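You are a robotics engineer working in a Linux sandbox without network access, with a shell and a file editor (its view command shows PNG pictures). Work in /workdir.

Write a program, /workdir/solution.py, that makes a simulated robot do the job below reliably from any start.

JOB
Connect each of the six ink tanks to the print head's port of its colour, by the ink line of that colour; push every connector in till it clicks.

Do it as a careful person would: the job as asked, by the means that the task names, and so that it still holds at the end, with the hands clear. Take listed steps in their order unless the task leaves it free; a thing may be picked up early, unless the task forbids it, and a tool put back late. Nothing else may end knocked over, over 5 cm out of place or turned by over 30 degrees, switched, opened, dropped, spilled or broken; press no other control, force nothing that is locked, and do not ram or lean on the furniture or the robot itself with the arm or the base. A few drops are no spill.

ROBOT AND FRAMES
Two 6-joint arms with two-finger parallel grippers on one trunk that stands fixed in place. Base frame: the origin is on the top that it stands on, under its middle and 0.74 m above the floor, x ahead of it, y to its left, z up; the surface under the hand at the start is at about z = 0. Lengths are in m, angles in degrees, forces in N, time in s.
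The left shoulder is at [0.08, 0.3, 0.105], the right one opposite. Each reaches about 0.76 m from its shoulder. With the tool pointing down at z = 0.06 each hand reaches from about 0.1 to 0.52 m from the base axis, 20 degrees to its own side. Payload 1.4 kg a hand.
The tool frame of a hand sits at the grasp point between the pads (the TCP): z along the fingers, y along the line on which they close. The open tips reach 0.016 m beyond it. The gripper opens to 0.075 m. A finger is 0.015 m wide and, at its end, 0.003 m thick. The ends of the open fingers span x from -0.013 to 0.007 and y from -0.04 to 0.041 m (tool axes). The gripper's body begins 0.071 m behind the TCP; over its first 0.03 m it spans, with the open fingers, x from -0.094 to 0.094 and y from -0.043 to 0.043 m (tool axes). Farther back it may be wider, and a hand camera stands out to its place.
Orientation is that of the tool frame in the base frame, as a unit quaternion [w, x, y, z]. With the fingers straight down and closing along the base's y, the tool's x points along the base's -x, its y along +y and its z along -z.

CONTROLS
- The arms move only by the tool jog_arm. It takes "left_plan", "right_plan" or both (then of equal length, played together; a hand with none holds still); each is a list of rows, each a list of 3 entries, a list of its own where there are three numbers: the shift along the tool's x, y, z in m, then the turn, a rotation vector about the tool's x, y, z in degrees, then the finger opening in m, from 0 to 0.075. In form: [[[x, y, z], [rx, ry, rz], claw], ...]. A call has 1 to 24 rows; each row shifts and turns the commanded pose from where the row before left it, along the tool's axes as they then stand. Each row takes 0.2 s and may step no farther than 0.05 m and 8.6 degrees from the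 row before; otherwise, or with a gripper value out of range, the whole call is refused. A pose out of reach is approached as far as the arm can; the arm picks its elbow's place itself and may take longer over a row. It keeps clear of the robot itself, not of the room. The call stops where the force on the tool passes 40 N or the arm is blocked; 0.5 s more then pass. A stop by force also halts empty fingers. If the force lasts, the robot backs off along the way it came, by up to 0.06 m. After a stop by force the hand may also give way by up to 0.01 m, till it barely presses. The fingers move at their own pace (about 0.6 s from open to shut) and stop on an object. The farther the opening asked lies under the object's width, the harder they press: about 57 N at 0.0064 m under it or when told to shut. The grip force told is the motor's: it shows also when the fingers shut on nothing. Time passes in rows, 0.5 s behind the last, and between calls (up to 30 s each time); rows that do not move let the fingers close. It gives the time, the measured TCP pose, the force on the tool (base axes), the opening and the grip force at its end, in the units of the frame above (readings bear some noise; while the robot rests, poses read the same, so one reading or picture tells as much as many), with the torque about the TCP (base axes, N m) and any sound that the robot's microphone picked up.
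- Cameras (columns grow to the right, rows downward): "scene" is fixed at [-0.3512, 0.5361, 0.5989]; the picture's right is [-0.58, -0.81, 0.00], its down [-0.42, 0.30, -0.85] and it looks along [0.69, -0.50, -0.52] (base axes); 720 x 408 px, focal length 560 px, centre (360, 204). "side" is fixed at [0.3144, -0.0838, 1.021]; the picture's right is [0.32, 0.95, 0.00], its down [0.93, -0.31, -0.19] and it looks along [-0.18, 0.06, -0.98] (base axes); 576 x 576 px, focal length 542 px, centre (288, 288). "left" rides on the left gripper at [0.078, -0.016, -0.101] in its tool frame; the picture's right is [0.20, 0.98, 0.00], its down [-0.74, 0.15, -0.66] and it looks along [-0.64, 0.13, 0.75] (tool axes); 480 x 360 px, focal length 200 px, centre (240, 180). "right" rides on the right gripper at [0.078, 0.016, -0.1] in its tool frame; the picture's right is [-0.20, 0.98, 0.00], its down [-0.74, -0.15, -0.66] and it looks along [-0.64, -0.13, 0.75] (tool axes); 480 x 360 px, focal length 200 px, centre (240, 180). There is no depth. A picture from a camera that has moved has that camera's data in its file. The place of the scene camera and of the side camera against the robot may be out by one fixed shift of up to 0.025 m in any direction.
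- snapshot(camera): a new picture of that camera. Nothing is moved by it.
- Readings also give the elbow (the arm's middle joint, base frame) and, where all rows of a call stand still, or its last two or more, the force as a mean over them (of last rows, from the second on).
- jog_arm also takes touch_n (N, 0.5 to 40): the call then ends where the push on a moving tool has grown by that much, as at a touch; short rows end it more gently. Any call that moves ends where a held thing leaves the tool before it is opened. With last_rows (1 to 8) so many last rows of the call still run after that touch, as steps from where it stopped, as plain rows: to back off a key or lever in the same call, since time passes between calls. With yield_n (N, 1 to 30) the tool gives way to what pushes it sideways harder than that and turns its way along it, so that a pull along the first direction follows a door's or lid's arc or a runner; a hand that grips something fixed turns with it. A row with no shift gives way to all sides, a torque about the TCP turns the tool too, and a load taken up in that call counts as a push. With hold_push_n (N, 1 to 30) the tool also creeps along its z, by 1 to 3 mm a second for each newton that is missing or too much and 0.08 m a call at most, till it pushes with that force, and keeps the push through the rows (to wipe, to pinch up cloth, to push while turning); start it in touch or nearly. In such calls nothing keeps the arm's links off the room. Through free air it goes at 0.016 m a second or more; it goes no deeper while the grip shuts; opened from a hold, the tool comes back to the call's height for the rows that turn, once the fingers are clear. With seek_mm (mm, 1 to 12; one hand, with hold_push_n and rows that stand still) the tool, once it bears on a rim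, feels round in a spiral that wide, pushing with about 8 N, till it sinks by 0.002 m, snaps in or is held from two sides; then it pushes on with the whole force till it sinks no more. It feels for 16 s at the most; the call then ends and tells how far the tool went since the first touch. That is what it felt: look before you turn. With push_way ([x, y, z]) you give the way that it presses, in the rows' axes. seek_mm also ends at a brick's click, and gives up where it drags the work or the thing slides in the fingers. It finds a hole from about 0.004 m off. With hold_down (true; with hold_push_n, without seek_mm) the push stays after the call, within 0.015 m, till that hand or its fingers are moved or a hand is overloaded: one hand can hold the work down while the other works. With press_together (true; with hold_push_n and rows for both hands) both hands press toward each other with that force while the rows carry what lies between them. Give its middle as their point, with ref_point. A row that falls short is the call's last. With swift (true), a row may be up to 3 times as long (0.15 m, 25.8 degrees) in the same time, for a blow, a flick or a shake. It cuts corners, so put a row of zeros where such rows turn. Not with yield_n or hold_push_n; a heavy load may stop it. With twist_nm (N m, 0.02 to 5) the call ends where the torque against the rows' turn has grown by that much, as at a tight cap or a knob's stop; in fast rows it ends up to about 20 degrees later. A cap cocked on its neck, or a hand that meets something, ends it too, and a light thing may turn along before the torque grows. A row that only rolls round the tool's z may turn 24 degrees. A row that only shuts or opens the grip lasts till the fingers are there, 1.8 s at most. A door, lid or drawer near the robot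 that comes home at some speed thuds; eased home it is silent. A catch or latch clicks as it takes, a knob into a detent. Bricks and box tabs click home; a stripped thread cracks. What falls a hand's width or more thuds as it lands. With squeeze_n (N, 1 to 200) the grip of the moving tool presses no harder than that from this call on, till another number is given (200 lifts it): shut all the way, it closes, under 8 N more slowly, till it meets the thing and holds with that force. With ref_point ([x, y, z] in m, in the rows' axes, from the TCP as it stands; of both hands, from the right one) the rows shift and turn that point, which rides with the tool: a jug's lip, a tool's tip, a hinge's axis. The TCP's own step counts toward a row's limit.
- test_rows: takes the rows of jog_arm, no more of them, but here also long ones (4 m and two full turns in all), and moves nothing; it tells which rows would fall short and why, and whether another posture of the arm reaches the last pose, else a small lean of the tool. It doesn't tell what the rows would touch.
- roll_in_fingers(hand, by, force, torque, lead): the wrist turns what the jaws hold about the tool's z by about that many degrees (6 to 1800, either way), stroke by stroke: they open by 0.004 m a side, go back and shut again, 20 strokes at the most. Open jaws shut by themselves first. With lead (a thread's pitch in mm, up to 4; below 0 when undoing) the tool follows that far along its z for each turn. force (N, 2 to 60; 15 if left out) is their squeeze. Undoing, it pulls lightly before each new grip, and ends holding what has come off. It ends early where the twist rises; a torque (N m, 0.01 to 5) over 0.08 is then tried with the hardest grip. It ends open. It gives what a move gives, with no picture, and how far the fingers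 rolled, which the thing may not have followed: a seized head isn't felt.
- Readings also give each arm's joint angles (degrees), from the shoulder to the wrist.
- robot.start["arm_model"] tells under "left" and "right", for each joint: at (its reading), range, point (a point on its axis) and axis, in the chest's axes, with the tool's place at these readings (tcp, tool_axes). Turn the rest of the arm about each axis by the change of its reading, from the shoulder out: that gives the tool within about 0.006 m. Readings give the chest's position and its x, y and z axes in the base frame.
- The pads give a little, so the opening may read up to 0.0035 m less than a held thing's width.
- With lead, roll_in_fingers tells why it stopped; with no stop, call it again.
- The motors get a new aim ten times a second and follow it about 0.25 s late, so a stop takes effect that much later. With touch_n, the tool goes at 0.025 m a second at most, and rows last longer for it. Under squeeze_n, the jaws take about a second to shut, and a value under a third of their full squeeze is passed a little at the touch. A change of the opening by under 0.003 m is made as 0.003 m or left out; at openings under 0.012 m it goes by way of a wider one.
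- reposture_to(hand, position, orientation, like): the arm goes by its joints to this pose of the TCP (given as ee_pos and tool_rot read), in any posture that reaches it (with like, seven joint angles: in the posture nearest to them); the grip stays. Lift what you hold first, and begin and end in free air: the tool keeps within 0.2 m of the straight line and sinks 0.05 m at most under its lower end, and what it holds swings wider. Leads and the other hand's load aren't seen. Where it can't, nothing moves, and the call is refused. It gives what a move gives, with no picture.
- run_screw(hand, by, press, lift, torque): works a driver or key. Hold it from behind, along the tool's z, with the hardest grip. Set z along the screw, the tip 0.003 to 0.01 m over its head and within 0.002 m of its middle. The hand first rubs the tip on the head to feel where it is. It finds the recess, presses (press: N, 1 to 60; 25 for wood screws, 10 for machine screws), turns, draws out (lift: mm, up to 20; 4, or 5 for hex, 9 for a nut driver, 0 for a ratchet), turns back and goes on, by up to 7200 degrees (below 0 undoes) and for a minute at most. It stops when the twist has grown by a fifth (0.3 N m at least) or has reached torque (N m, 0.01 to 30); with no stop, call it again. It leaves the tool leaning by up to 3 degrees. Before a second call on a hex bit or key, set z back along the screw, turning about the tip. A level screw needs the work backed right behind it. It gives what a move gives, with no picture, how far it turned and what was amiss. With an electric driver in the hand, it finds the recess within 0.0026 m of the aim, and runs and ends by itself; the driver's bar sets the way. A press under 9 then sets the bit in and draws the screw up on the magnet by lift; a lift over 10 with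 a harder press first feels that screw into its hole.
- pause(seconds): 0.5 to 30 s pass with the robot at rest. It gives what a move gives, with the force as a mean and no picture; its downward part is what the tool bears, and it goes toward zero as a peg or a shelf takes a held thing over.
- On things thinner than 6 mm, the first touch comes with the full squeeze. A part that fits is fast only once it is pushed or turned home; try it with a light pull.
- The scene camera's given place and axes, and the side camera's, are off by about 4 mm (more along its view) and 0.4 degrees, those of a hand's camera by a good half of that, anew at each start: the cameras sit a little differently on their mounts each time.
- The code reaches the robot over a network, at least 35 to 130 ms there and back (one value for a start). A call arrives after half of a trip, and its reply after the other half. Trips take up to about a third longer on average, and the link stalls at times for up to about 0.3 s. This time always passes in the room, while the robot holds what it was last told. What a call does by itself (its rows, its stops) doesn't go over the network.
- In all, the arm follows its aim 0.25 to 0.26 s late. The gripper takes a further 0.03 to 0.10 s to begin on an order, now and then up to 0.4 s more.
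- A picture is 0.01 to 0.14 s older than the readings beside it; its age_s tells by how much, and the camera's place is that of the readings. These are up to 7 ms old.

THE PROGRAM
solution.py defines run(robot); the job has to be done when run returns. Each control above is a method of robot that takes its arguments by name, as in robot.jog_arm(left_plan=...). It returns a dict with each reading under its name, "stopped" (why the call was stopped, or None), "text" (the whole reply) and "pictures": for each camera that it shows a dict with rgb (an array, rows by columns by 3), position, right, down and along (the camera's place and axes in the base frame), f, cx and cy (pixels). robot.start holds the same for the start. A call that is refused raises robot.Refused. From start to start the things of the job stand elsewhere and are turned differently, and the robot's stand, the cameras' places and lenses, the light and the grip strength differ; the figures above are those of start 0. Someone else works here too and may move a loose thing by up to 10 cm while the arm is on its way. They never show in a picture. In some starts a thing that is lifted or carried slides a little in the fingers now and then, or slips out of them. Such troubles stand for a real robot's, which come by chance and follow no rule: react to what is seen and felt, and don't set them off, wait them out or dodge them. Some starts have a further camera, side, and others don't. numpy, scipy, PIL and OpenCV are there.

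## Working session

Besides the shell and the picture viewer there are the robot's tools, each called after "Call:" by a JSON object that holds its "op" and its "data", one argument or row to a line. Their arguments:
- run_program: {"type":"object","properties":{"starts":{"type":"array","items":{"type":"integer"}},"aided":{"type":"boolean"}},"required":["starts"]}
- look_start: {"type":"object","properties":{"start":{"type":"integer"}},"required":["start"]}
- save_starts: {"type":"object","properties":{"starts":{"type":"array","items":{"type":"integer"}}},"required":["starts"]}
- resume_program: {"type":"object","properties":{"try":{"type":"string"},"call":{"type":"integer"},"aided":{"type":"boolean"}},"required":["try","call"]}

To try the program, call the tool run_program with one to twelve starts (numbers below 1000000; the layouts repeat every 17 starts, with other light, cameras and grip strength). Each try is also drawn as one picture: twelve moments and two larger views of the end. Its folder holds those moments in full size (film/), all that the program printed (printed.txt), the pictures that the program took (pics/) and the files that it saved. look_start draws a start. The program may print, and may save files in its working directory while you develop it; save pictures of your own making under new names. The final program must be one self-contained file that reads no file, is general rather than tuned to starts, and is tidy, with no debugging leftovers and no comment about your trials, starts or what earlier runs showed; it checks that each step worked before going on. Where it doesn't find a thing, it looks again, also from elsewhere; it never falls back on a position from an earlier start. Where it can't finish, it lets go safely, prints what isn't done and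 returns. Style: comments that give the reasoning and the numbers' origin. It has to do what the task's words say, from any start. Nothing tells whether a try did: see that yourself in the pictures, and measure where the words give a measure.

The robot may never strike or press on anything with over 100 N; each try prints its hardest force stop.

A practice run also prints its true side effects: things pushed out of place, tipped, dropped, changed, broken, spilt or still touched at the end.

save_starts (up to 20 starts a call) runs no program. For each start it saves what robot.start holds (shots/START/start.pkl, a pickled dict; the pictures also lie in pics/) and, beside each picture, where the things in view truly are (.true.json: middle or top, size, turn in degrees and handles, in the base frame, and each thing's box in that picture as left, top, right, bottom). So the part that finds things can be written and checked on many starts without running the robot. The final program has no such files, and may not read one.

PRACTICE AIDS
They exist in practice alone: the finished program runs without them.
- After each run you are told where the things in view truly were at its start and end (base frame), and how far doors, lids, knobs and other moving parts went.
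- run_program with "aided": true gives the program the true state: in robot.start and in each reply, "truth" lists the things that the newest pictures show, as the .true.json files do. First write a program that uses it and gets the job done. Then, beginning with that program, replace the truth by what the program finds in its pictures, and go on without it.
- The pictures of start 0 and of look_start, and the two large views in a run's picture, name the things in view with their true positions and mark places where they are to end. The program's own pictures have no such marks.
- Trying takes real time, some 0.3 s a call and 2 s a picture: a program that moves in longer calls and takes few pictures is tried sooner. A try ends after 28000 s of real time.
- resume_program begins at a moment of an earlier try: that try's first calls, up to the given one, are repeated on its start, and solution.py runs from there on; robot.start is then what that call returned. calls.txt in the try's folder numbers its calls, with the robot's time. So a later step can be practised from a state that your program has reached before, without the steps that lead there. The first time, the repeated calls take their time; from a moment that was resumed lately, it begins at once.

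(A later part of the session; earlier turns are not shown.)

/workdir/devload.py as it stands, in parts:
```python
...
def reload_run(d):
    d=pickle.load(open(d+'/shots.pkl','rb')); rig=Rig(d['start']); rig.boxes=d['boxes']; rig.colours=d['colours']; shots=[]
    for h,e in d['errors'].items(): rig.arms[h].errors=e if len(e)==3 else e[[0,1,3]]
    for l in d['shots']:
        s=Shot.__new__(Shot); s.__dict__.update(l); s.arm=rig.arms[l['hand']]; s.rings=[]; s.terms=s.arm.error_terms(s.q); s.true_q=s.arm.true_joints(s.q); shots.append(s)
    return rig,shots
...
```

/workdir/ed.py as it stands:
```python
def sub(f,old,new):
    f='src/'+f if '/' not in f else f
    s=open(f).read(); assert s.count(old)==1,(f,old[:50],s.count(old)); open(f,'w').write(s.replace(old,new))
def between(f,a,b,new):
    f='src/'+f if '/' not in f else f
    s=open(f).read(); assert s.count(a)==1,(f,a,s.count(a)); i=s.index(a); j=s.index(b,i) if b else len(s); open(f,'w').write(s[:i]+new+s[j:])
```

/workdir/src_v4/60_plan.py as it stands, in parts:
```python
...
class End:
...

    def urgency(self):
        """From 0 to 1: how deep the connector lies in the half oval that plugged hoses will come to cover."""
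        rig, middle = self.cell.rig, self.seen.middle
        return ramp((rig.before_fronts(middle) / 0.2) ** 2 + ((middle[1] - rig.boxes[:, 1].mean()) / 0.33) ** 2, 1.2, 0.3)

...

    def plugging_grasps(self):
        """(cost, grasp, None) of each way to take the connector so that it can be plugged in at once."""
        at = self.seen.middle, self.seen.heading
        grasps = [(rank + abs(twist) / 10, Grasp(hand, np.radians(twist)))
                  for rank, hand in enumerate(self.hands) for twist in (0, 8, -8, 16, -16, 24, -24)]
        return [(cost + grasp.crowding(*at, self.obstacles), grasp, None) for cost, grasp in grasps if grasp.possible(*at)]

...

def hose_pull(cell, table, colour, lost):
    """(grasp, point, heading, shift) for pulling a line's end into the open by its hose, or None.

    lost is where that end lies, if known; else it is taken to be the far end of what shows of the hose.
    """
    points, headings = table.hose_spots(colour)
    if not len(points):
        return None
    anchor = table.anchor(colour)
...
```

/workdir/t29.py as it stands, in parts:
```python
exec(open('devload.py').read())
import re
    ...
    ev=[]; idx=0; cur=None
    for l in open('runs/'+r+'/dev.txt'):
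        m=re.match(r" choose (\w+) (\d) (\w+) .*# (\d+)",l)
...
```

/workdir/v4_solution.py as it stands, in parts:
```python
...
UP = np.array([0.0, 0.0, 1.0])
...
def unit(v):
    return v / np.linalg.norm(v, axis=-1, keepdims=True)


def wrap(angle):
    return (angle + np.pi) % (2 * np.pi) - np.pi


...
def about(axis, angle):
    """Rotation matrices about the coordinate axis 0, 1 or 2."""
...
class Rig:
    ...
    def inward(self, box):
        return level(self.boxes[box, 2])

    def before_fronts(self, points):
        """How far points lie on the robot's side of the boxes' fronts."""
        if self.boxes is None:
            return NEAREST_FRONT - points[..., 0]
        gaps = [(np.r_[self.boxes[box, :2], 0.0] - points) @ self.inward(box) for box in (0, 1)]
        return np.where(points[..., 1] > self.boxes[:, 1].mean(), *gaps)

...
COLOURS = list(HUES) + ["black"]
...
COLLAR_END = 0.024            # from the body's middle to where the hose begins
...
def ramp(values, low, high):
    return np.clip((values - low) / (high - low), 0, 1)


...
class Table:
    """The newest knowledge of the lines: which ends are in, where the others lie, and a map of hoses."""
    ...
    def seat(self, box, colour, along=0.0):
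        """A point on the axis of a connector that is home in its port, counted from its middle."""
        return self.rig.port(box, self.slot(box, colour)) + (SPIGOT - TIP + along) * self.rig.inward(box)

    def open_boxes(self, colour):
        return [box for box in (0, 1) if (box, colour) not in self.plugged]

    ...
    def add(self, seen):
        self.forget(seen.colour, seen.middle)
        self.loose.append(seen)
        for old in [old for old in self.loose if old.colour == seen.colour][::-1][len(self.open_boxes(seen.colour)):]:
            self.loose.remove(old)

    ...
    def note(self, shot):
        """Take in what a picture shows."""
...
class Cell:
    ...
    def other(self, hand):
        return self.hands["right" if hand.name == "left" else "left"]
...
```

View /workdir/viz/a.png

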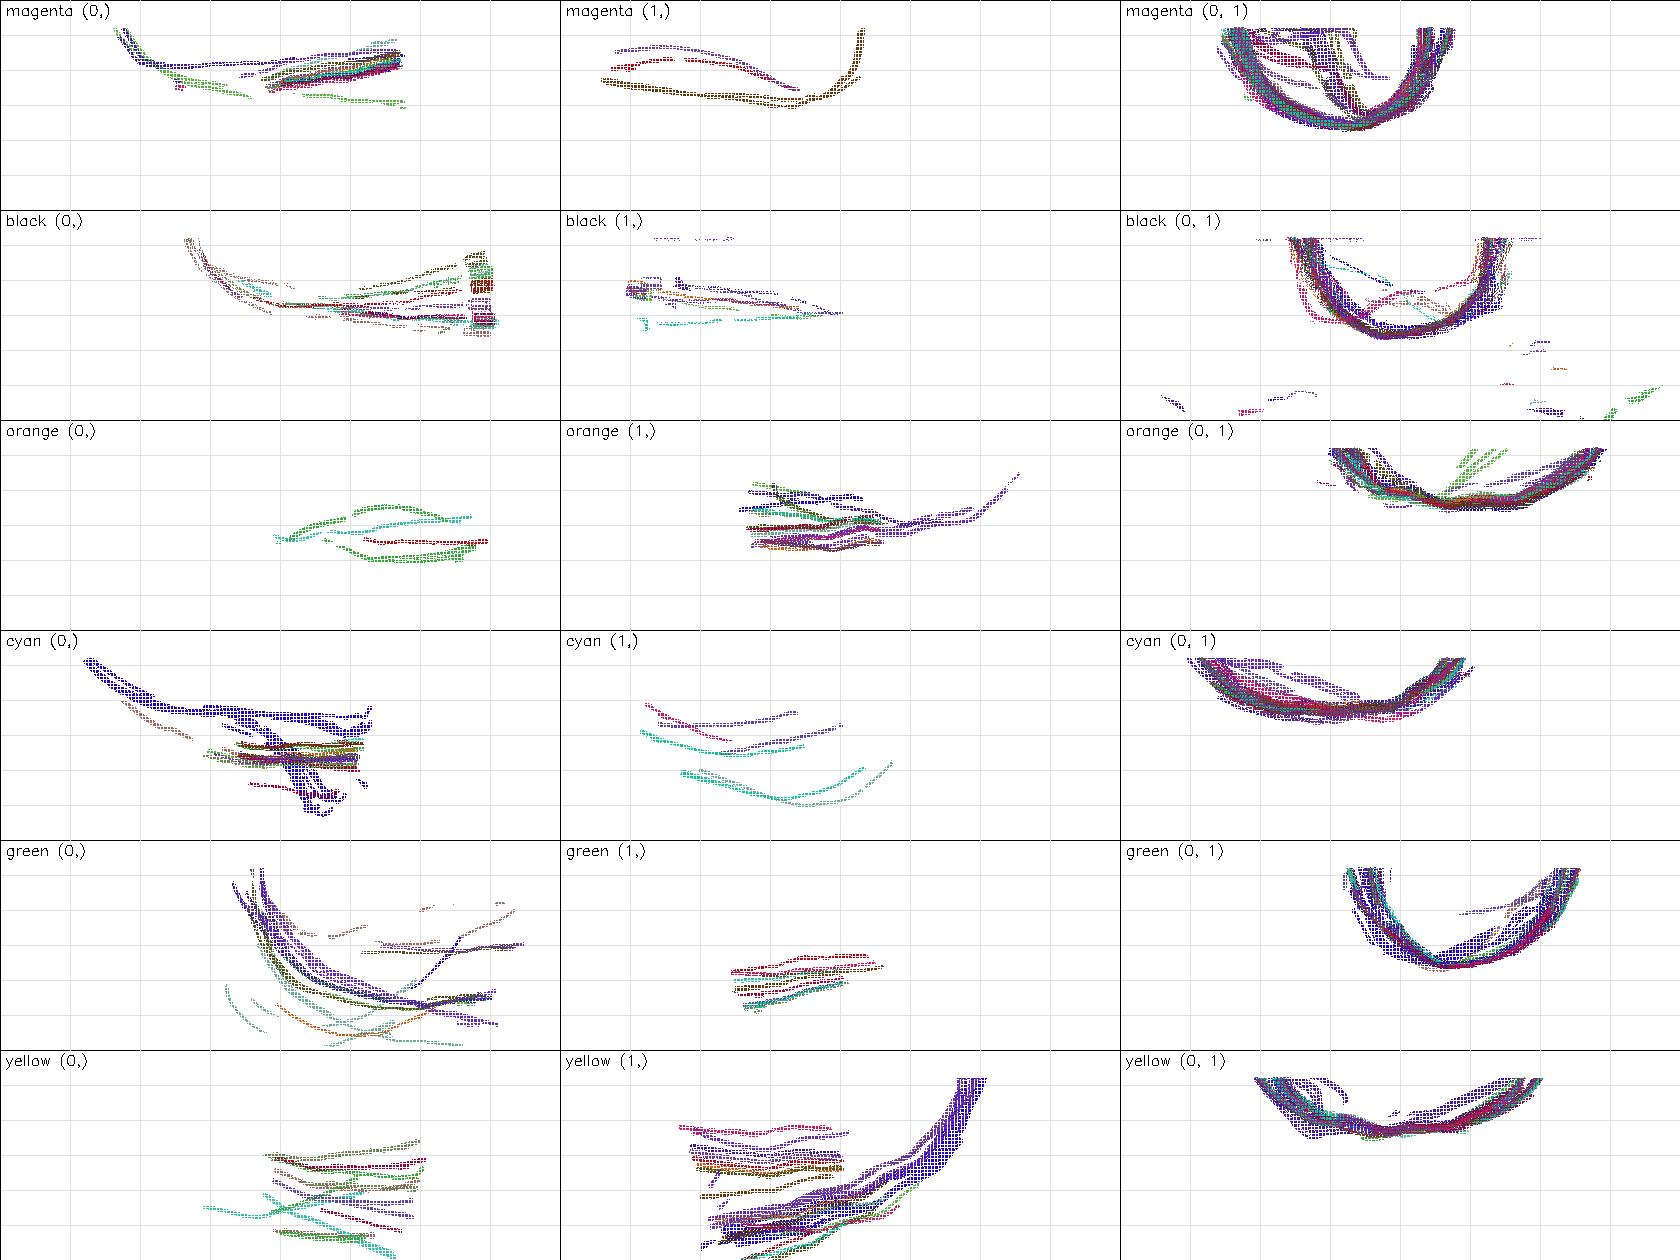

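```bash
cd /workdir && cat > /tmp/p5.py <<'EOF'
from ed import *
between('60_plan.py',"    def urgency(self):","    def plugging_grasps(self):","")
sub('60_plan.py',"def hose_pull(",'''def forecast(table, colour, boxes):
    """Points along a line's hose, and its free ends by box, once it is plugged in at these boxes too.

    The shapes were measured in pictures: a hose between two ports bows out in a half ellipse;
    from one port it curves out and then runs along the fronts, and is so stiff that its far
    end comes to lie 0.435 m from there.
    """
    free = {box: seen.middle for box, seen in zip(table.open_boxes(colour), table.ends(colour)) if box not in boxes}
    share = (1 - np.cos(np.linspace(0, np.pi, 60)))[:, None] / 2
    if len(free) == 2:
        return free[0] + share * (free[1] - free[0]), free
    box = 1 - min(free, default=1)
    collar, out = table.seat(box, colour, -COLLAR_END) * [1, 1, 0], -table.rig.inward(box)
    if not free:
        chord = table.seat(1, colour, -COLLAR_END) * [1, 1, 0] - collar
        bow = 0.38 * np.sqrt(max(0.42 - np.linalg.norm(chord), 0))
        return collar + share * chord + 2 * np.sqrt(share * (1 - share)) * bow * out, free
    depth = (free[1 - box] - collar) @ out
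    if box in boxes:
        free[1 - box] = collar + depth * out + np.sqrt(max(0.435**2 - depth**2, 0)) * np.cross(UP, out) * (1 - 2 * box)
    bow = max(depth, 0.085)
    depths = bow * (1 - np.exp(-7 * share)) + (depth - bow) * share**3
    return collar + share * (free[1 - box] - collar - depth * out) + depths * out, free


def order_costs(table, ends):
    """For each free end: the trouble that lies ahead if it goes in first and the others in their best order.

    Trouble is a hose that lies on a connector when its turn comes, since the fingers may take
    both; a hose that sweeps over a connector; and a line that is pushed along, and may swing about.
    """
    bits = 1 << np.arange(len(ends))
    done = (np.arange(2 * bits[-1])[:, None] & bits) > 0  # every set of ends that may be in by then
    lines = {}  # for each colour: its state in each of these sets, and the forecast for each state
    for colour in {end.colour for end in ends}:
        states = sum(done[:, i] << end.box for i, end in enumerate(ends) if end.colour == colour)
        lines[colour] = states, {state: forecast(table, colour, [box for box in (0, 1) if state >> box & 1]) for state in set(states)}
    costs = np.zeros(done.shape)
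    for i, end in enumerate(ends):
        collar = table.seat(end.box, end.colour, -COLLAR_END)
        states, lies = lines[end.colour]
        for state, (_, free) in lies.items():
            if end.box not in free:
                continue
            middle, far_end = free[end.box], free.get(1 - end.box, table.seat(1 - end.box, end.colour))
            if len(free) == 2:
                costs[states == state, i] += 20 * max(0.40 - np.linalg.norm(collar - far_end), 0)
            swept = np.array([middle, collar, middle + 0.25 * unit(far_end - middle)], np.float32)[:, :2].copy()
            for other_states, other_lies in (line for colour, line in lines.items() if colour != end.colour):
                for other_state, (hose, others) in other_lies.items():
                    doubt = 0.015 * (state > 0 or len(others) < 2)  # of a forecast
                    cost = 2 * ramp(np.linalg.norm((hose - middle)[:, :2], axis=1).min(), 0.03 + doubt, 0.015)
                    cost += 0.5 * sum(ramp(cv2.pointPolygonTest(swept, tuple(other[:2]), True), -0.01, 0.0) for other in others.values())
                    costs[(states == state) & (other_states == other_state), i] += cost
    ahead = np.zeros(len(done))
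    for now in range(len(done) - 2, -1, -1):
        ahead[now] = (costs[now] + ahead[now | bits])[~done[now]].min()
    return costs[0] + ahead[bits]


def hose_pull(''')
EOF
python3 /tmp/p5.py && cat > t31.py <<'EOF'
exec(open('devload.py').read())
import re,types
for r in sys.argv[1:]:
    rig,shots=reload_run('runs/'+r); rig.tanks=0
    tb=Table(rig)
    for s in sorted(shots[:16],key=lambda s:-s.rot[2,2]): tb.note(s)
    real=[(m[1],int(m[2])) for m in re.finditer(r"PLUGGED (\w+) (\d)",open('runs/'+r+'/dev.txt').read())]
    import copy
    res=[]
    for mode in ('real','best'):
        t=Table(rig); t.loose=[copy.copy(s) for s in tb.loose]; out=[]; tot=None; t0=time.time()
        for k in range(12):
            ends=[types.SimpleNamespace(colour=c,box=b,seen=s) for c in COLOURS for s,b in zip(t.ends(c),t.open_boxes(c))]
            c=order_costs(t,ends)
            if k==0: dt=time.time()-t0; tot=c.min()
            i=int(np.argmin(c)) if mode=='best' else [(e.colour,e.box) for e in ends].index(real[k])
            e=ends[i]
            d=min((np.linalg.norm((forecast(t,o,[])[0]-e.seen.middle)[:,:2],axis=1).min(),o) for o in COLOURS if o!=e.colour)
            out.append('%s%d'%(e.colour[0],e.box)+('(%s%d)'%(d[1][0],d[0]*1e3) if d[0]<0.025 else ''))
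            _,free=forecast(t,e.colour,[e.box])
            if free: [s for s in t.ends(e.colour) if s is not e.seen][0].middle=free[1-e.box]
            t.loose.remove(e.seen); t.plugged.add((e.box,e.colour))
        print(r[-3:],mode,'%.1f'%tot,' '.join(out),'%.2fs'%dt)
EOF
python3 t31.py $(cd runs; ls -d 016_start*)
```

```text
102 real 2.9 b0(m20) c0 c1 m1 b1 m0 o0 o1 g1 g0 y1 y0 0.05s
102 best 2.9 m0 b0 c0 y0 b1 c1 m1 y1 o1 o0(m6) g1 g0 0.04s
104 real 4.0 b0(o24) b1 m0 m1 o1(c7) o0 y1 y0 g0 c1 c0 g1 0.04s
104 best 4.0 o0 b0 m0 c0 m1 b1 o1 c1 g1 g0 y0 y1 0.03s
106 real 2.6 b1 b0 m0 m1 o1 o0(m12) g1 g0(y4) y0 y1 c1 c0 0.04s
106 best 2.6 b0 b1 m0 o0 c0 m1 o1 c1 g1 y1 y0 g0 0.04s
107 real 2.5 m0 g0 m1 b1 b0(o3) g1 y1 y0 c0(m18) c1(g6) o1 o0(c8) 0.04s
107 best 2.5 o0 b0 m0 c0 m1 o1 c1 g1 y1 g0 y0 b1 0.04s
109 real 3.9 b1 b0 m0 m1 o1(c15) o0(m19) c0 c1 y1 y0(g24) g0 g1 0.04s
109 best 3.9 b1 m0 c0 m1 y0(g23) o0 o1 c1 g1 y1 g0 b0 0.04s
110 real 3.4 m0 m1(b13) b0(o16) b1 o1 o0 g0 c0 c1 y1 y0 g1 0.04s
110 best 3.4 o0 b0 m0 c0 c1 y0 b1 m1 o1 g1 y1 g0 0.04s
111 real 1.3 g0 m0 m1(b11) y1 b1 b0 o1 c0 c1(y6) g1 o0 y0 0.04s
111 best 1.3 o0 c1 g0 b0 m0 c0 y0 b1 m1 o1 g1 y1 0.04s
112 real 2.8 m0 m1 b0(m22) b1 o1 o0(m23) g1(c11) g0 y0 y1 c0 c1 0.04s
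112 best 2.8 b0 c0 b1 o1 o0 m0 m1 y0 g1 g0 c1 y1 0.04s
113 real 5.3 m1(b5) b0 b1 o1 o0 c0 c1 m0 g1 y1 g0 y0 0.04s
113 best 5.3 b0(m21) b1 m1 o1 o0 c0 c1 m0 g1 y1 g0 y0 0.04s
115 real 3.0 m0 b0 m1 b1 c1 c0 o1 o0(m17) g1 g0 y1 y0 0.04s
115 best 3.0 m0 b0 o0 c0 m1 c1 y0 o1 g1 y1 g0 b1 0.04s
117 real 2.0 m0 m1 b1 b0 o1(c16) o0 g1 g0(y6) y1 y0 c1 c0 0.04s
117 best 2.0 m0 c0 m1 b1 o1 o0 c1 g1 y1 y0 g0 b0 0.04s
118 real 2.0 b0 m1 b1 m0 c0 c1 y1 o1 o0(m24) y0 g0 g1 0.04s
118 best 2.0 b0 m0 m1 b1 o1 c1 c0 y1 o0(m24) y0 g1 g0 0.04s
```

```bash
cd /workdir && cat > t32.py <<'EOF'
exec(open('devload.py').read())
import re
rows=[]
for r in sys.argv[1:]:
    rig,shots=reload_run('runs/'+r); rig.tanks=0; tb=Table(rig)
    ev=[]
    for l in open('runs/'+r+'/dev.txt'):
        m=re.match(r" choose (\w+) (\d) (\w+) .*# (\d+)",l)
        if m: ev.append([int(m[4]),m[1],int(m[2]),False])
        if l.startswith(' PLUGGED'): ev[-1][3]=True
    done=set()
    for n,c,b,ok in ev:
        if not ok or c in done: continue
        done.add(c); col=tb.seat(b,c,-COLLAR_END)
        def far(idx):
            for i in idx:
                for f in getattr(shots[i],'found',[]):
                    if f[0]==c and f[5] and (f[1][1]-col[1])*(2*b-1)>0.1: return f
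        a,z=far(range(n-1,-1,-1)),far(range(n+2,len(shots)))
        if a and z:
            rows.append((np.linalg.norm(a[1]-col),r[-3:],c[0]+str(b),rig.before_fronts(a[1]),rig.before_fronts(z[1])-rig.before_fronts(a[1]),np.linalg.norm((z[1]-col)[:2]),np.degrees(wrap(z[2]-a[2]))*(2*b-1)))
rows.sort()
A=np.array([[r[0],*r[3:]] for r in rows])
for r in rows[:22]: print('%.3f %s %s depth %.3f %+.3f span %.3f turn %+.0f'%r)
for lo,hi in ((0,.33),(.33,.38),(.38,.44),(.44,.5),(.5,1)):
    m=(A[:,0]>lo)&(A[:,0]<=hi); print(lo,hi,m.sum(),A[m,2:].mean(0),A[m,2:].std(0))
EOF
python3 t32.py $(cd runs; ls -d 016_start* 012_start* 011_start*)
```

```text
Traceback (most recent call last):
  File "/workdir/t32.py", line 10, in <module>
    if l.startswith(' PLUGGED'): ev[-1][3]=True
                                 ~~^^^^
IndexError: list index out of range
```

```bash
cd /workdir && ls src src_v4 && diff -r src src_v4; cat src/60_plan.py
```

```text
src:
00_head.py
10_kin.py
20_calib.py
30_ports.py
40_connectors.py
45_table.py
50_motion.py
60_plan.py
65_plug.py
70_job.py

src_v4:
00_head.py
10_kin.py
20_calib.py
30_ports.py
40_connectors.py
45_table.py
50_motion.py
60_plan.py
65_plug.py
70_job.py
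diff -r src/60_plan.py src_v4/60_plan.py
108a109,132
>     def urgency(self):
>         """From 0 to 1: how deep the connector lies in the half oval that plugged hoses will come to cover."""
>         rig, middle = self.cell.rig, self.seen.middle
>         return ramp((rig.before_fronts(middle) / 0.2) ** 2 + ((middle[1] - rig.boxes[:, 1].mean()) / 0.33) ** 2, 1.2, 0.3)
> 
>     def disturbance(self):
>         """A cost for what plugging this end now does to its own line and to the other free connectors."""
>         rig, middle = self.cell.rig, self.seen.middle
>         collar, out = self.table.seat(self.box, self.colour, -COLLAR_END), -rig.inward(self.box)
>         span = np.linalg.norm(collar - self.far_end)
>         # Of two free ends the one that pulls the hose along goes first; a pushed hose swings about.
>         cost = 0.5 + 20 * max(0.38 - span, 0) if self.anchor is None else 0.0
>         # The plugged hose bows out about like this cubic curve.
>         bow = 0.56 * np.sqrt(max(HOSE_LENGTH**2 - span**2, 0.01)) * out
>         t = np.linspace(0, 1, 40)[:, None]
>         curve = (collar + (self.far_end - collar) * t**2 * (3 - 2 * t)
>                  + 3 * t * (1 - t) * bow * (1 - t if self.anchor is None else 1))
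>         swept = np.array([middle, collar, middle + 0.25 * unit(self.far_end - middle)], np.float32)[:, :2].copy()
>         for other in self.table.loose:
>             if other.colour != self.colour:
>                 covered = ramp(np.linalg.norm((curve - other.middle)[:, :2], axis=1).min(), 0.05, 0.015)
>                 cost += max(2 * covered, ramp(cv2.pointPolygonTest(swept, tuple(other.middle[:2]), True), -0.01, 0.0))
>         return cost
> 
173,232d196
< 
< 
< def forecast(table, colour, boxes):
<     """Points along a line's hose, and its free ends by box, once it is plugged in at these boxes too.
< 
<     The shapes were measured in pictures: a hose between two ports bows out in a half ellipse;
<     from one port it curves out and then runs along the fronts, and is so stiff that its far
<     end comes to lie 0.435 m from there.
<     """
<     free = {box: seen.middle for box, seen in zip(table.open_boxes(colour), table.ends(colour)) if box not in boxes}
<     share = (1 - np.cos(np.linspace(0, np.pi, 60)))[:, None] / 2
<     if len(free) == 2:
<         return free[0] + share * (free[1] - free[0]), free
<     box = 1 - min(free, default=1)
<     collar, out = table.seat(box, colour, -COLLAR_END) * [1, 1, 0], -table.rig.inward(box)
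<     if not free:
<         chord = table.seat(1, colour, -COLLAR_END) * [1, 1, 0] - collar
<         bow = 0.38 * np.sqrt(max(0.42 - np.linalg.norm(chord), 0))
<         return collar + share * chord + 2 * np.sqrt(share * (1 - share)) * bow * out, free
<     depth = (free[1 - box] - collar) @ out
<     if box in boxes:
<         free[1 - box] = collar + depth * out + np.sqrt(max(0.435**2 - depth**2, 0)) * np.cross(UP, out) * (1 - 2 * box)
<     bow = max(depth, 0.085)
<     depths = bow * (1 - np.exp(-7 * share)) + (depth - bow) * share**3
<     return collar + share * (free[1 - box] - collar - depth * out) + depths * out, free
< 
< 
< def order_costs(table, ends):
<     """For each free end: the trouble that lies ahead if it goes in first and the others in their best order.
< 
<     Trouble is a hose that lies on a connector when its turn comes, since the fingers may take
<     both; a hose that sweeps over a connector; and a line that is pushed along, and may swing about.
<     """
<     bits = 1 << np.arange(len(ends))
<     done = (np.arange(2 * bits[-1])[:, None] & bits) > 0  # every set of ends that may be in by then
<     lines = {}  # for each colour: its state in each of these sets, and the forecast for each state
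<     for colour in {end.colour for end in ends}:
<         states = sum(done[:, i] << end.box for i, end in enumerate(ends) if end.colour == colour)
<         lines[colour] = states, {state: forecast(table, colour, [box for box in (0, 1) if state >> box & 1]) for state in set(states)}
<     costs = np.zeros(done.shape)
<     for i, end in enumerate(ends):
<         collar = table.seat(end.box, end.colour, -COLLAR_END)
<         states, lies = lines[end.colour]
<         for state, (_, free) in lies.items():
<             if end.box not in free:
<                 continue
<             middle, far_end = free[end.box], free.get(1 - end.box, table.seat(1 - end.box, end.colour))
<             if len(free) == 2:
<                 costs[states == state, i] += 20 * max(0.40 - np.linalg.norm(collar - far_end), 0)
<             swept = np.array([middle, collar, middle + 0.25 * unit(far_end - middle)], np.float32)[:, :2].copy()
<             for other_states, other_lies in (line for colour, line in lines.items() if colour != end.colour):
<                 for other_state, (hose, others) in other_lies.items():
<                     doubt = 0.015 * (state > 0 or len(others) < 2)  # of a forecast
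<                     cost = 2 * ramp(np.linalg.norm((hose - middle)[:, :2], axis=1).min(), 0.03 + doubt, 0.015)
<                     cost += 0.5 * sum(ramp(cv2.pointPolygonTest(swept, tuple(other[:2]), True), -0.01, 0.0) for other in others.values())
<                     costs[(states == state) & (other_states == other_state), i] += cost
<     ahead = np.zeros(len(done))
<     for now in range(len(done) - 2, -1, -1):
<         ahead[now] = (costs[now] + ahead[now | bits])[~done[now]].min()
<     return costs[0] + ahead[bits]
# --------------------------------------------------------------------------- choosing moves

# At a port the fingers must lean forward by 42 degrees or more, or their wings meet the tanks;
# past 50 degrees the camera meets the table at the pick-up.
PLUG_TILT = np.radians(43)
HOVER = 0.06         # height over a grasp from which it is looked at and begun
HOSE_LENGTH = 0.455  # from collar to collar; measured in pictures
HOSE_REACH = 0.43    # the rest is kept as slack

# For each thing to grasp: its height, the fingertips' height over the table, the pads' place along
# it, and what the opening may read when shut (the pads give by a millimetre).
#   connector: low, so that it holds firmly, and behind the middle, so that the fingertips stop short of
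#   the box; a wider reading means that a hose is caught beside its 0.015 m body
THINGS = {"connector": (0.015, 0.003, -0.008, (0.0125, 0.0151)), "hose": (0.008, -0.0005, 0.0, (0.0008, 0.006))}


class Grasp:
    """One way to take hold of something that lies on the table: the hand's turn against it, and its tilt."""

    def __init__(self, hand, twist=0.0, tilt=PLUG_TILT, thing="connector"):
        self.hand, self.twist, self.tilt, self.thing = hand, twist, tilt, thing
        self.top, self.height, self.along, self.widths = THINGS[thing]
        self.opening = 0.023 + 0.02 * abs(np.sin(twist))

    def shut(self):
        """Shut fingers have turned the thing into line with them."""
        return Grasp(self.hand, np.pi * round(self.twist / np.pi), self.tilt, self.thing)

    def holds(self):
        return self.widths[0] < self.hand.reading("width") < self.widths[1]

    def pose(self, middle, heading):
        """The tool pose for things that lie at these middles and headings.

        The fingers' ends lie 0.016 m beyond the TCP and span -0.013 to 0.007 m in its x; that
        gives their lowest corner, and the middle of what they cover lies 0.003 to 0.006 m
        ahead of the TCP.
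        """
        heading = np.asarray(heading)
        below = 0.016 * np.cos(self.tilt) + max(0.007 * np.sin(self.tilt), -0.013 * np.sin(self.tilt))
        pos = middle + self.along * level(heading) - (0.003 + 0.003 * self.tilt / PLUG_TILT) * level(heading + self.twist)
        rot = tool_rot(heading + self.twist, self.tilt)
        return pos * [1, 1, 0] + (self.height + below) * UP, rot

    def yaw(self, middle, heading):
        """The hand's heading, counted on past half a turn as its joints have to."""
        outward = heading_of(middle - self.hand.chain.base)
        return outward + wrap(heading + self.twist - outward)

    def possible(self, middle, heading, gap=0.004):
        pos, rot = self.pose(middle, heading)
        return (self.hand.can_stand(pos, rot, self.opening, gap, floor=False)
                & self.hand.can_stand(pos + HOVER * UP, rot, self.opening, gap))

    def crowding(self, middle, heading, obstacles):
        """A cost for coming close to other connectors."""
        centres, radii = self.hand.balls(self.hand.chain.joints(*self.pose(middle, heading)), self.opening)
        apart = np.linalg.norm(centres[..., :-10, None, :] - obstacles, axis=-1).min(-1)
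        return 3 * ramp((apart - radii[:-10]).min(-1) - LYING_Z, 0.004, -0.006)


def hands_for(cell, box, slot):
    """The hands that can plug at this port, the nearer one first."""
    port, inward = cell.rig.port(box, slot), cell.rig.inward(box)
    places = port + np.outer([-0.026, -0.07], inward) + np.outer([0.011, 0.045], UP)
    rot = tool_rot(heading_of(inward), PLUG_TILT)
    able = [hand for hand in cell.hands.values() if hand.chain.slack(hand.chain.joints(places, rot)).min() > np.radians(6)]
    return sorted(able, key=lambda hand: abs(hand.chain.base[1] - port[1]))


def patch(middle, heading, alongs, asides):
    """A grid of points round things that lie at these middles and headings."""
    alongs, asides = (np.ravel(values)[:, None] for values in np.meshgrid(alongs, asides))
    heading = np.asarray(heading)[..., None]
    return middle[..., None, :] + alongs * level(heading) + asides * level(heading + np.pi / 2)


class End:
    """A free end of a line, and the ways to get it into its port.

    Costs are in rough units of trouble: laying a connector down anew counts about 3.
    """

    def __init__(self, cell, table, seen, box, history):
        self.cell, self.table, self.seen, self.box = cell, table, seen, box
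        self.colour = seen.colour
        self.history = history  # (place, kind, grasp, whether it failed) of the line's moves so far
        self.hands = hands_for(cell, box, table.slot(box, self.colour))
        self.obstacles, self.hose_gaps = table.obstacles(seen), table.hose_gaps(self.colour)
        self.anchor = table.anchor(self.colour)
        self.far_end = self.anchor
        if self.anchor is None:
            other = table.ends(self.colour)[1 - box]
            self.far_end = other.middle - COLLAR_END * level(other.heading)

    def setbacks(self, middle, kind=None, grasp=None):
        """A cost for each move that has failed about there, and more for making any move again in the same way."""
        cost = 0.0
        for place, tried_kind, tried, failed in self.history:
            alike = (kind == tried_kind) * (1 + bool(grasp and tried and (grasp.hand, grasp.tilt) == (tried.hand, tried.tilt)))
            cost = cost + (np.linalg.norm(middle - place, axis=-1) < 0.08) * (failed + 1.5 * alike)
        return cost

    def tangle(self, middle, heading):
        """From 0 to 1: whether other hoses lie on a connector or where the fingers close on it."""
        points = patch(middle, heading, np.arange(-0.02, 0.021, 0.005), np.arange(-0.014, 0.015, 0.007))
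        return ramp(self.hose_gaps(points.reshape(-1, *points.shape[-2:])).min(-1), 0.005, 0.001).reshape(np.shape(heading))

    def plugging_grasps(self):
        """(cost, grasp, None) of each way to take the connector so that it can be plugged in at once."""
        at = self.seen.middle, self.seen.heading
        grasps = [(rank + abs(twist) / 10, Grasp(hand, np.radians(twist)))
                  for rank, hand in enumerate(self.hands) for twist in (0, 8, -8, 16, -16, 24, -24)]
        return [(cost + grasp.crowding(*at, self.obstacles), grasp, None) for cost, grasp in grasps if grasp.possible(*at)]

    def landings(self, middle, heading):
        """Costs, middles and headings of the best places to lay the connector, from where it is now."""
        grid = np.mgrid[0.16:0.38:0.02, -0.24:0.25:0.03, -90:91:15].reshape(3, -1)
        middles = np.c_[grid[0], middle[1] + grid[1], np.full(grid.shape[1], LYING_Z)]
        headings = np.radians(grid[2])
        swing = wrap(headings - heading)
        span = np.linalg.norm(middles - COLLAR_END * level(headings) - self.far_end, axis=-1)
        pushed = np.maximum(np.linalg.norm(middle - COLLAR_END * level(heading) - self.far_end) - 0.03 - span, 0)
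        costs = (np.abs(swing) + 6 * np.linalg.norm(middles - middle, axis=-1) + 10 * pushed
                 + 4 * ramp(np.linalg.norm(middles[:, None] - self.obstacles, axis=-1).min(-1), 0.06, 0.025)
                 + 2 * self.tangle(middles, headings) + ramp(self.hose_gaps(middles[None])[0], 0.035, 0.02)
                 + self.setbacks(middles, "plug"))
        fine = self.cell.rig.before_fronts(middles + TIP * level(headings)) > 0.06
        fine &= (span < HOSE_REACH) | (self.anchor is None)
        middles, headings, swing, costs = middles[fine], headings[fine], swing[fine], costs[fine]
        # The stiff hose turns a connector back by up to a third of its turn once it is let go.
        after = np.full(len(costs), np.inf)
        for rank, hand in enumerate(self.hands):
            grasp = Grasp(hand)
            fits = grasp.possible(middles, headings) & grasp.possible(middles, headings - swing / 3)
            after = np.minimum(after, np.where(fits, rank + grasp.crowding(middles, headings, self.obstacles), np.inf))
        best = np.argsort(costs + after)[:min(300, np.isfinite(after).sum())]
        return (costs + after)[best], middles[best], headings[best]

    def best_landing(self, held, middle, heading, landings):
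        """(cost, middle, heading) of the best landing for a hand that holds the connector like this, or None."""
        costs, *places = landings
        if not len(costs):
            return None
        # Turning the long way round would put a loop in the hose.
        fits = held.possible(*places) & (np.abs(held.yaw(*places) - held.yaw(middle, heading)) < np.pi)
        costs = np.where(fits, costs + held.crowding(*places, self.obstacles), np.inf)
        return (costs.min(), *(values[np.argmin(costs)] for values in places)) if fits.any() else None

    def moving_grasps(self):
        """(cost, grasp, (middle, heading)) of each way to lay the connector where a plugging grasp fits."""
        at = self.seen.middle, self.seen.heading
        landings, found = self.landings(*at), []
        for hand in self.cell.hands.values():
            for twist in (0, 180, 15, -15, 165, -165):
                for tilt in (0, 20, 40, -15):
                    grasp = Grasp(hand, np.radians(twist), np.radians(tilt))
                    landing = grasp.possible(*at) and self.best_landing(grasp.shut(), *at, landings)
                    if landing:
                        cost = 3 + (twist % 180 != 0) * 1.5 + abs(tilt) / 60 + (hand not in self.hands[:1]) * 0.5
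                        found.append((cost + landing[0] + grasp.crowding(*at, self.obstacles), grasp, landing[1:]))
        return found

    def best_move(self):
        """(cost, kind, grasp, landing): plug it in, move it to a better place, or at worst pull it out by its hose."""
        def priced(kind, options):
            return [(cost + self.setbacks(self.seen.middle, kind, grasp), kind, grasp, landing) for cost, grasp, landing in options]

        moves = priced("pull", [(12, None, None)]) + priced("plug", self.plugging_grasps())
        if min(move[0] for move in moves) > 3 + self.setbacks(self.seen.middle, "move"):
            moves += priced("move", self.moving_grasps())
        return min(moves, key=lambda move: move[0])


def forecast(table, colour, boxes):
    """Points along a line's hose, and its free ends by box, once it is plugged in at these boxes too.

    The shapes were measured in pictures: a hose between two ports bows out in a half ellipse;
    from one port it curves out and then runs along the fronts, and is so stiff that its far
    end comes to lie 0.435 m from there.
    """
    free = {box: seen.middle for box, seen in zip(table.open_boxes(colour), table.ends(colour)) if box not in boxes}
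    share = (1 - np.cos(np.linspace(0, np.pi, 60)))[:, None] / 2
    if len(free) == 2:
        return free[0] + share * (free[1] - free[0]), free
    box = 1 - min(free, default=1)
    collar, out = table.seat(box, colour, -COLLAR_END) * [1, 1, 0], -table.rig.inward(box)
    if not free:
        chord = table.seat(1, colour, -COLLAR_END) * [1, 1, 0] - collar
        bow = 0.38 * np.sqrt(max(0.42 - np.linalg.norm(chord), 0))
        return collar + share * chord + 2 * np.sqrt(share * (1 - share)) * bow * out, free
    depth = (free[1 - box] - collar) @ out
    if box in boxes:
        free[1 - box] = collar + depth * out + np.sqrt(max(0.435**2 - depth**2, 0)) * np.cross(UP, out) * (1 - 2 * box)
    bow = max(depth, 0.085)
    depths = bow * (1 - np.exp(-7 * share)) + (depth - bow) * share**3
    return collar + share * (free[1 - box] - collar - depth * out) + depths * out, free


def order_costs(table, ends):
    """For each free end: the trouble that lies ahead if it goes in first and the others in their best order.

    Trouble is a hose that lies on a connector when its turn comes, since the fingers may take
    both; a hose that sweeps over a connector; and a line that is pushed along, and may swing about.
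    """
    bits = 1 << np.arange(len(ends))
    done = (np.arange(2 * bits[-1])[:, None] & bits) > 0  # every set of ends that may be in by then
    lines = {}  # for each colour: its state in each of these sets, and the forecast for each state
    for colour in {end.colour for end in ends}:
        states = sum(done[:, i] << end.box for i, end in enumerate(ends) if end.colour == colour)
        lines[colour] = states, {state: forecast(table, colour, [box for box in (0, 1) if state >> box & 1]) for state in set(states)}
    costs = np.zeros(done.shape)
    for i, end in enumerate(ends):
        collar = table.seat(end.box, end.colour, -COLLAR_END)
        states, lies = lines[end.colour]
        for state, (_, free) in lies.items():
            if end.box not in free:
                continue
            middle, far_end = free[end.box], free.get(1 - end.box, table.seat(1 - end.box, end.colour))
            if len(free) == 2:
                costs[states == state, i] += 20 * max(0.40 - np.linalg.norm(collar - far_end), 0)
            swept = np.array([middle, collar, middle + 0.25 * unit(far_end - middle)], np.float32)[:, :2].copy()
            for other_states, other_lies in (line for colour, line in lines.items() if colour != end.colour):
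                for other_state, (hose, others) in other_lies.items():
                    doubt = 0.015 * (state > 0 or len(others) < 2)  # of a forecast
                    cost = 2 * ramp(np.linalg.norm((hose - middle)[:, :2], axis=1).min(), 0.03 + doubt, 0.015)
                    cost += 0.5 * sum(ramp(cv2.pointPolygonTest(swept, tuple(other[:2]), True), -0.01, 0.0) for other in others.values())
                    costs[(states == state) & (other_states == other_state), i] += cost
    ahead = np.zeros(len(done))
    for now in range(len(done) - 2, -1, -1):
        ahead[now] = (costs[now] + ahead[now | bits])[~done[now]].min()
    return costs[0] + ahead[bits]


def hose_pull(cell, table, colour, lost):
    """(grasp, point, heading, shift) for pulling a line's end into the open by its hose, or None.

    lost is where that end lies, if known; else it is taken to be the far end of what shows of the hose.
    """
    points, headings = table.hose_spots(colour)
    if not len(points):
        return None
    anchor = table.anchor(colour)
    if lost is None:
        known = [seen.middle for seen in table.ends(colour)] + [points.mean(0)] if anchor is None else [anchor]
        lost = points[np.argmax(np.linalg.norm(points - known[0], axis=1))]
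    # The pull leads to the middle of the open table, and keeps the hose to a plugged end slack.
    fronts, middle = cell.rig.boxes[:, 0].min(), cell.rig.boxes[:, 1].mean()
    shifts = 0.11 * unit(np.array([fronts - 0.22, np.clip(lost[1], middle - 0.15, middle + 0.15), lost[2]]) - lost)
    away = np.linalg.norm(points - lost, axis=1)
    costs = 25 * np.abs(away - 0.06) + 3 * ramp(table.hose_gaps(colour)(points[None])[0], 0.022, 0.01)
    if anchor is not None:
        spans = np.linalg.norm(points + shifts - anchor, axis=1)
        costs[spans > np.maximum(np.linalg.norm(points - anchor, axis=1), HOSE_REACH - 0.04 - away)] = np.inf
    best = (np.inf, None)
    for hand in cell.hands.values():
        for twist in (0, np.pi):
            for tilt in (0, 20, 40, -15):
                grasp = Grasp(hand, twist, np.radians(tilt), "hose")
                fits = grasp.possible(points, headings) & grasp.possible(points + shifts, headings)
                total = np.where(fits, costs + abs(tilt) / 40 + grasp.crowding(points, headings, table.obstacles()), np.inf)
                i = np.argmin(total)
                best = min(best, (total[i], (grasp, points[i], headings[i], shifts)), key=lambda option: option[0])
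    return best[1]
```

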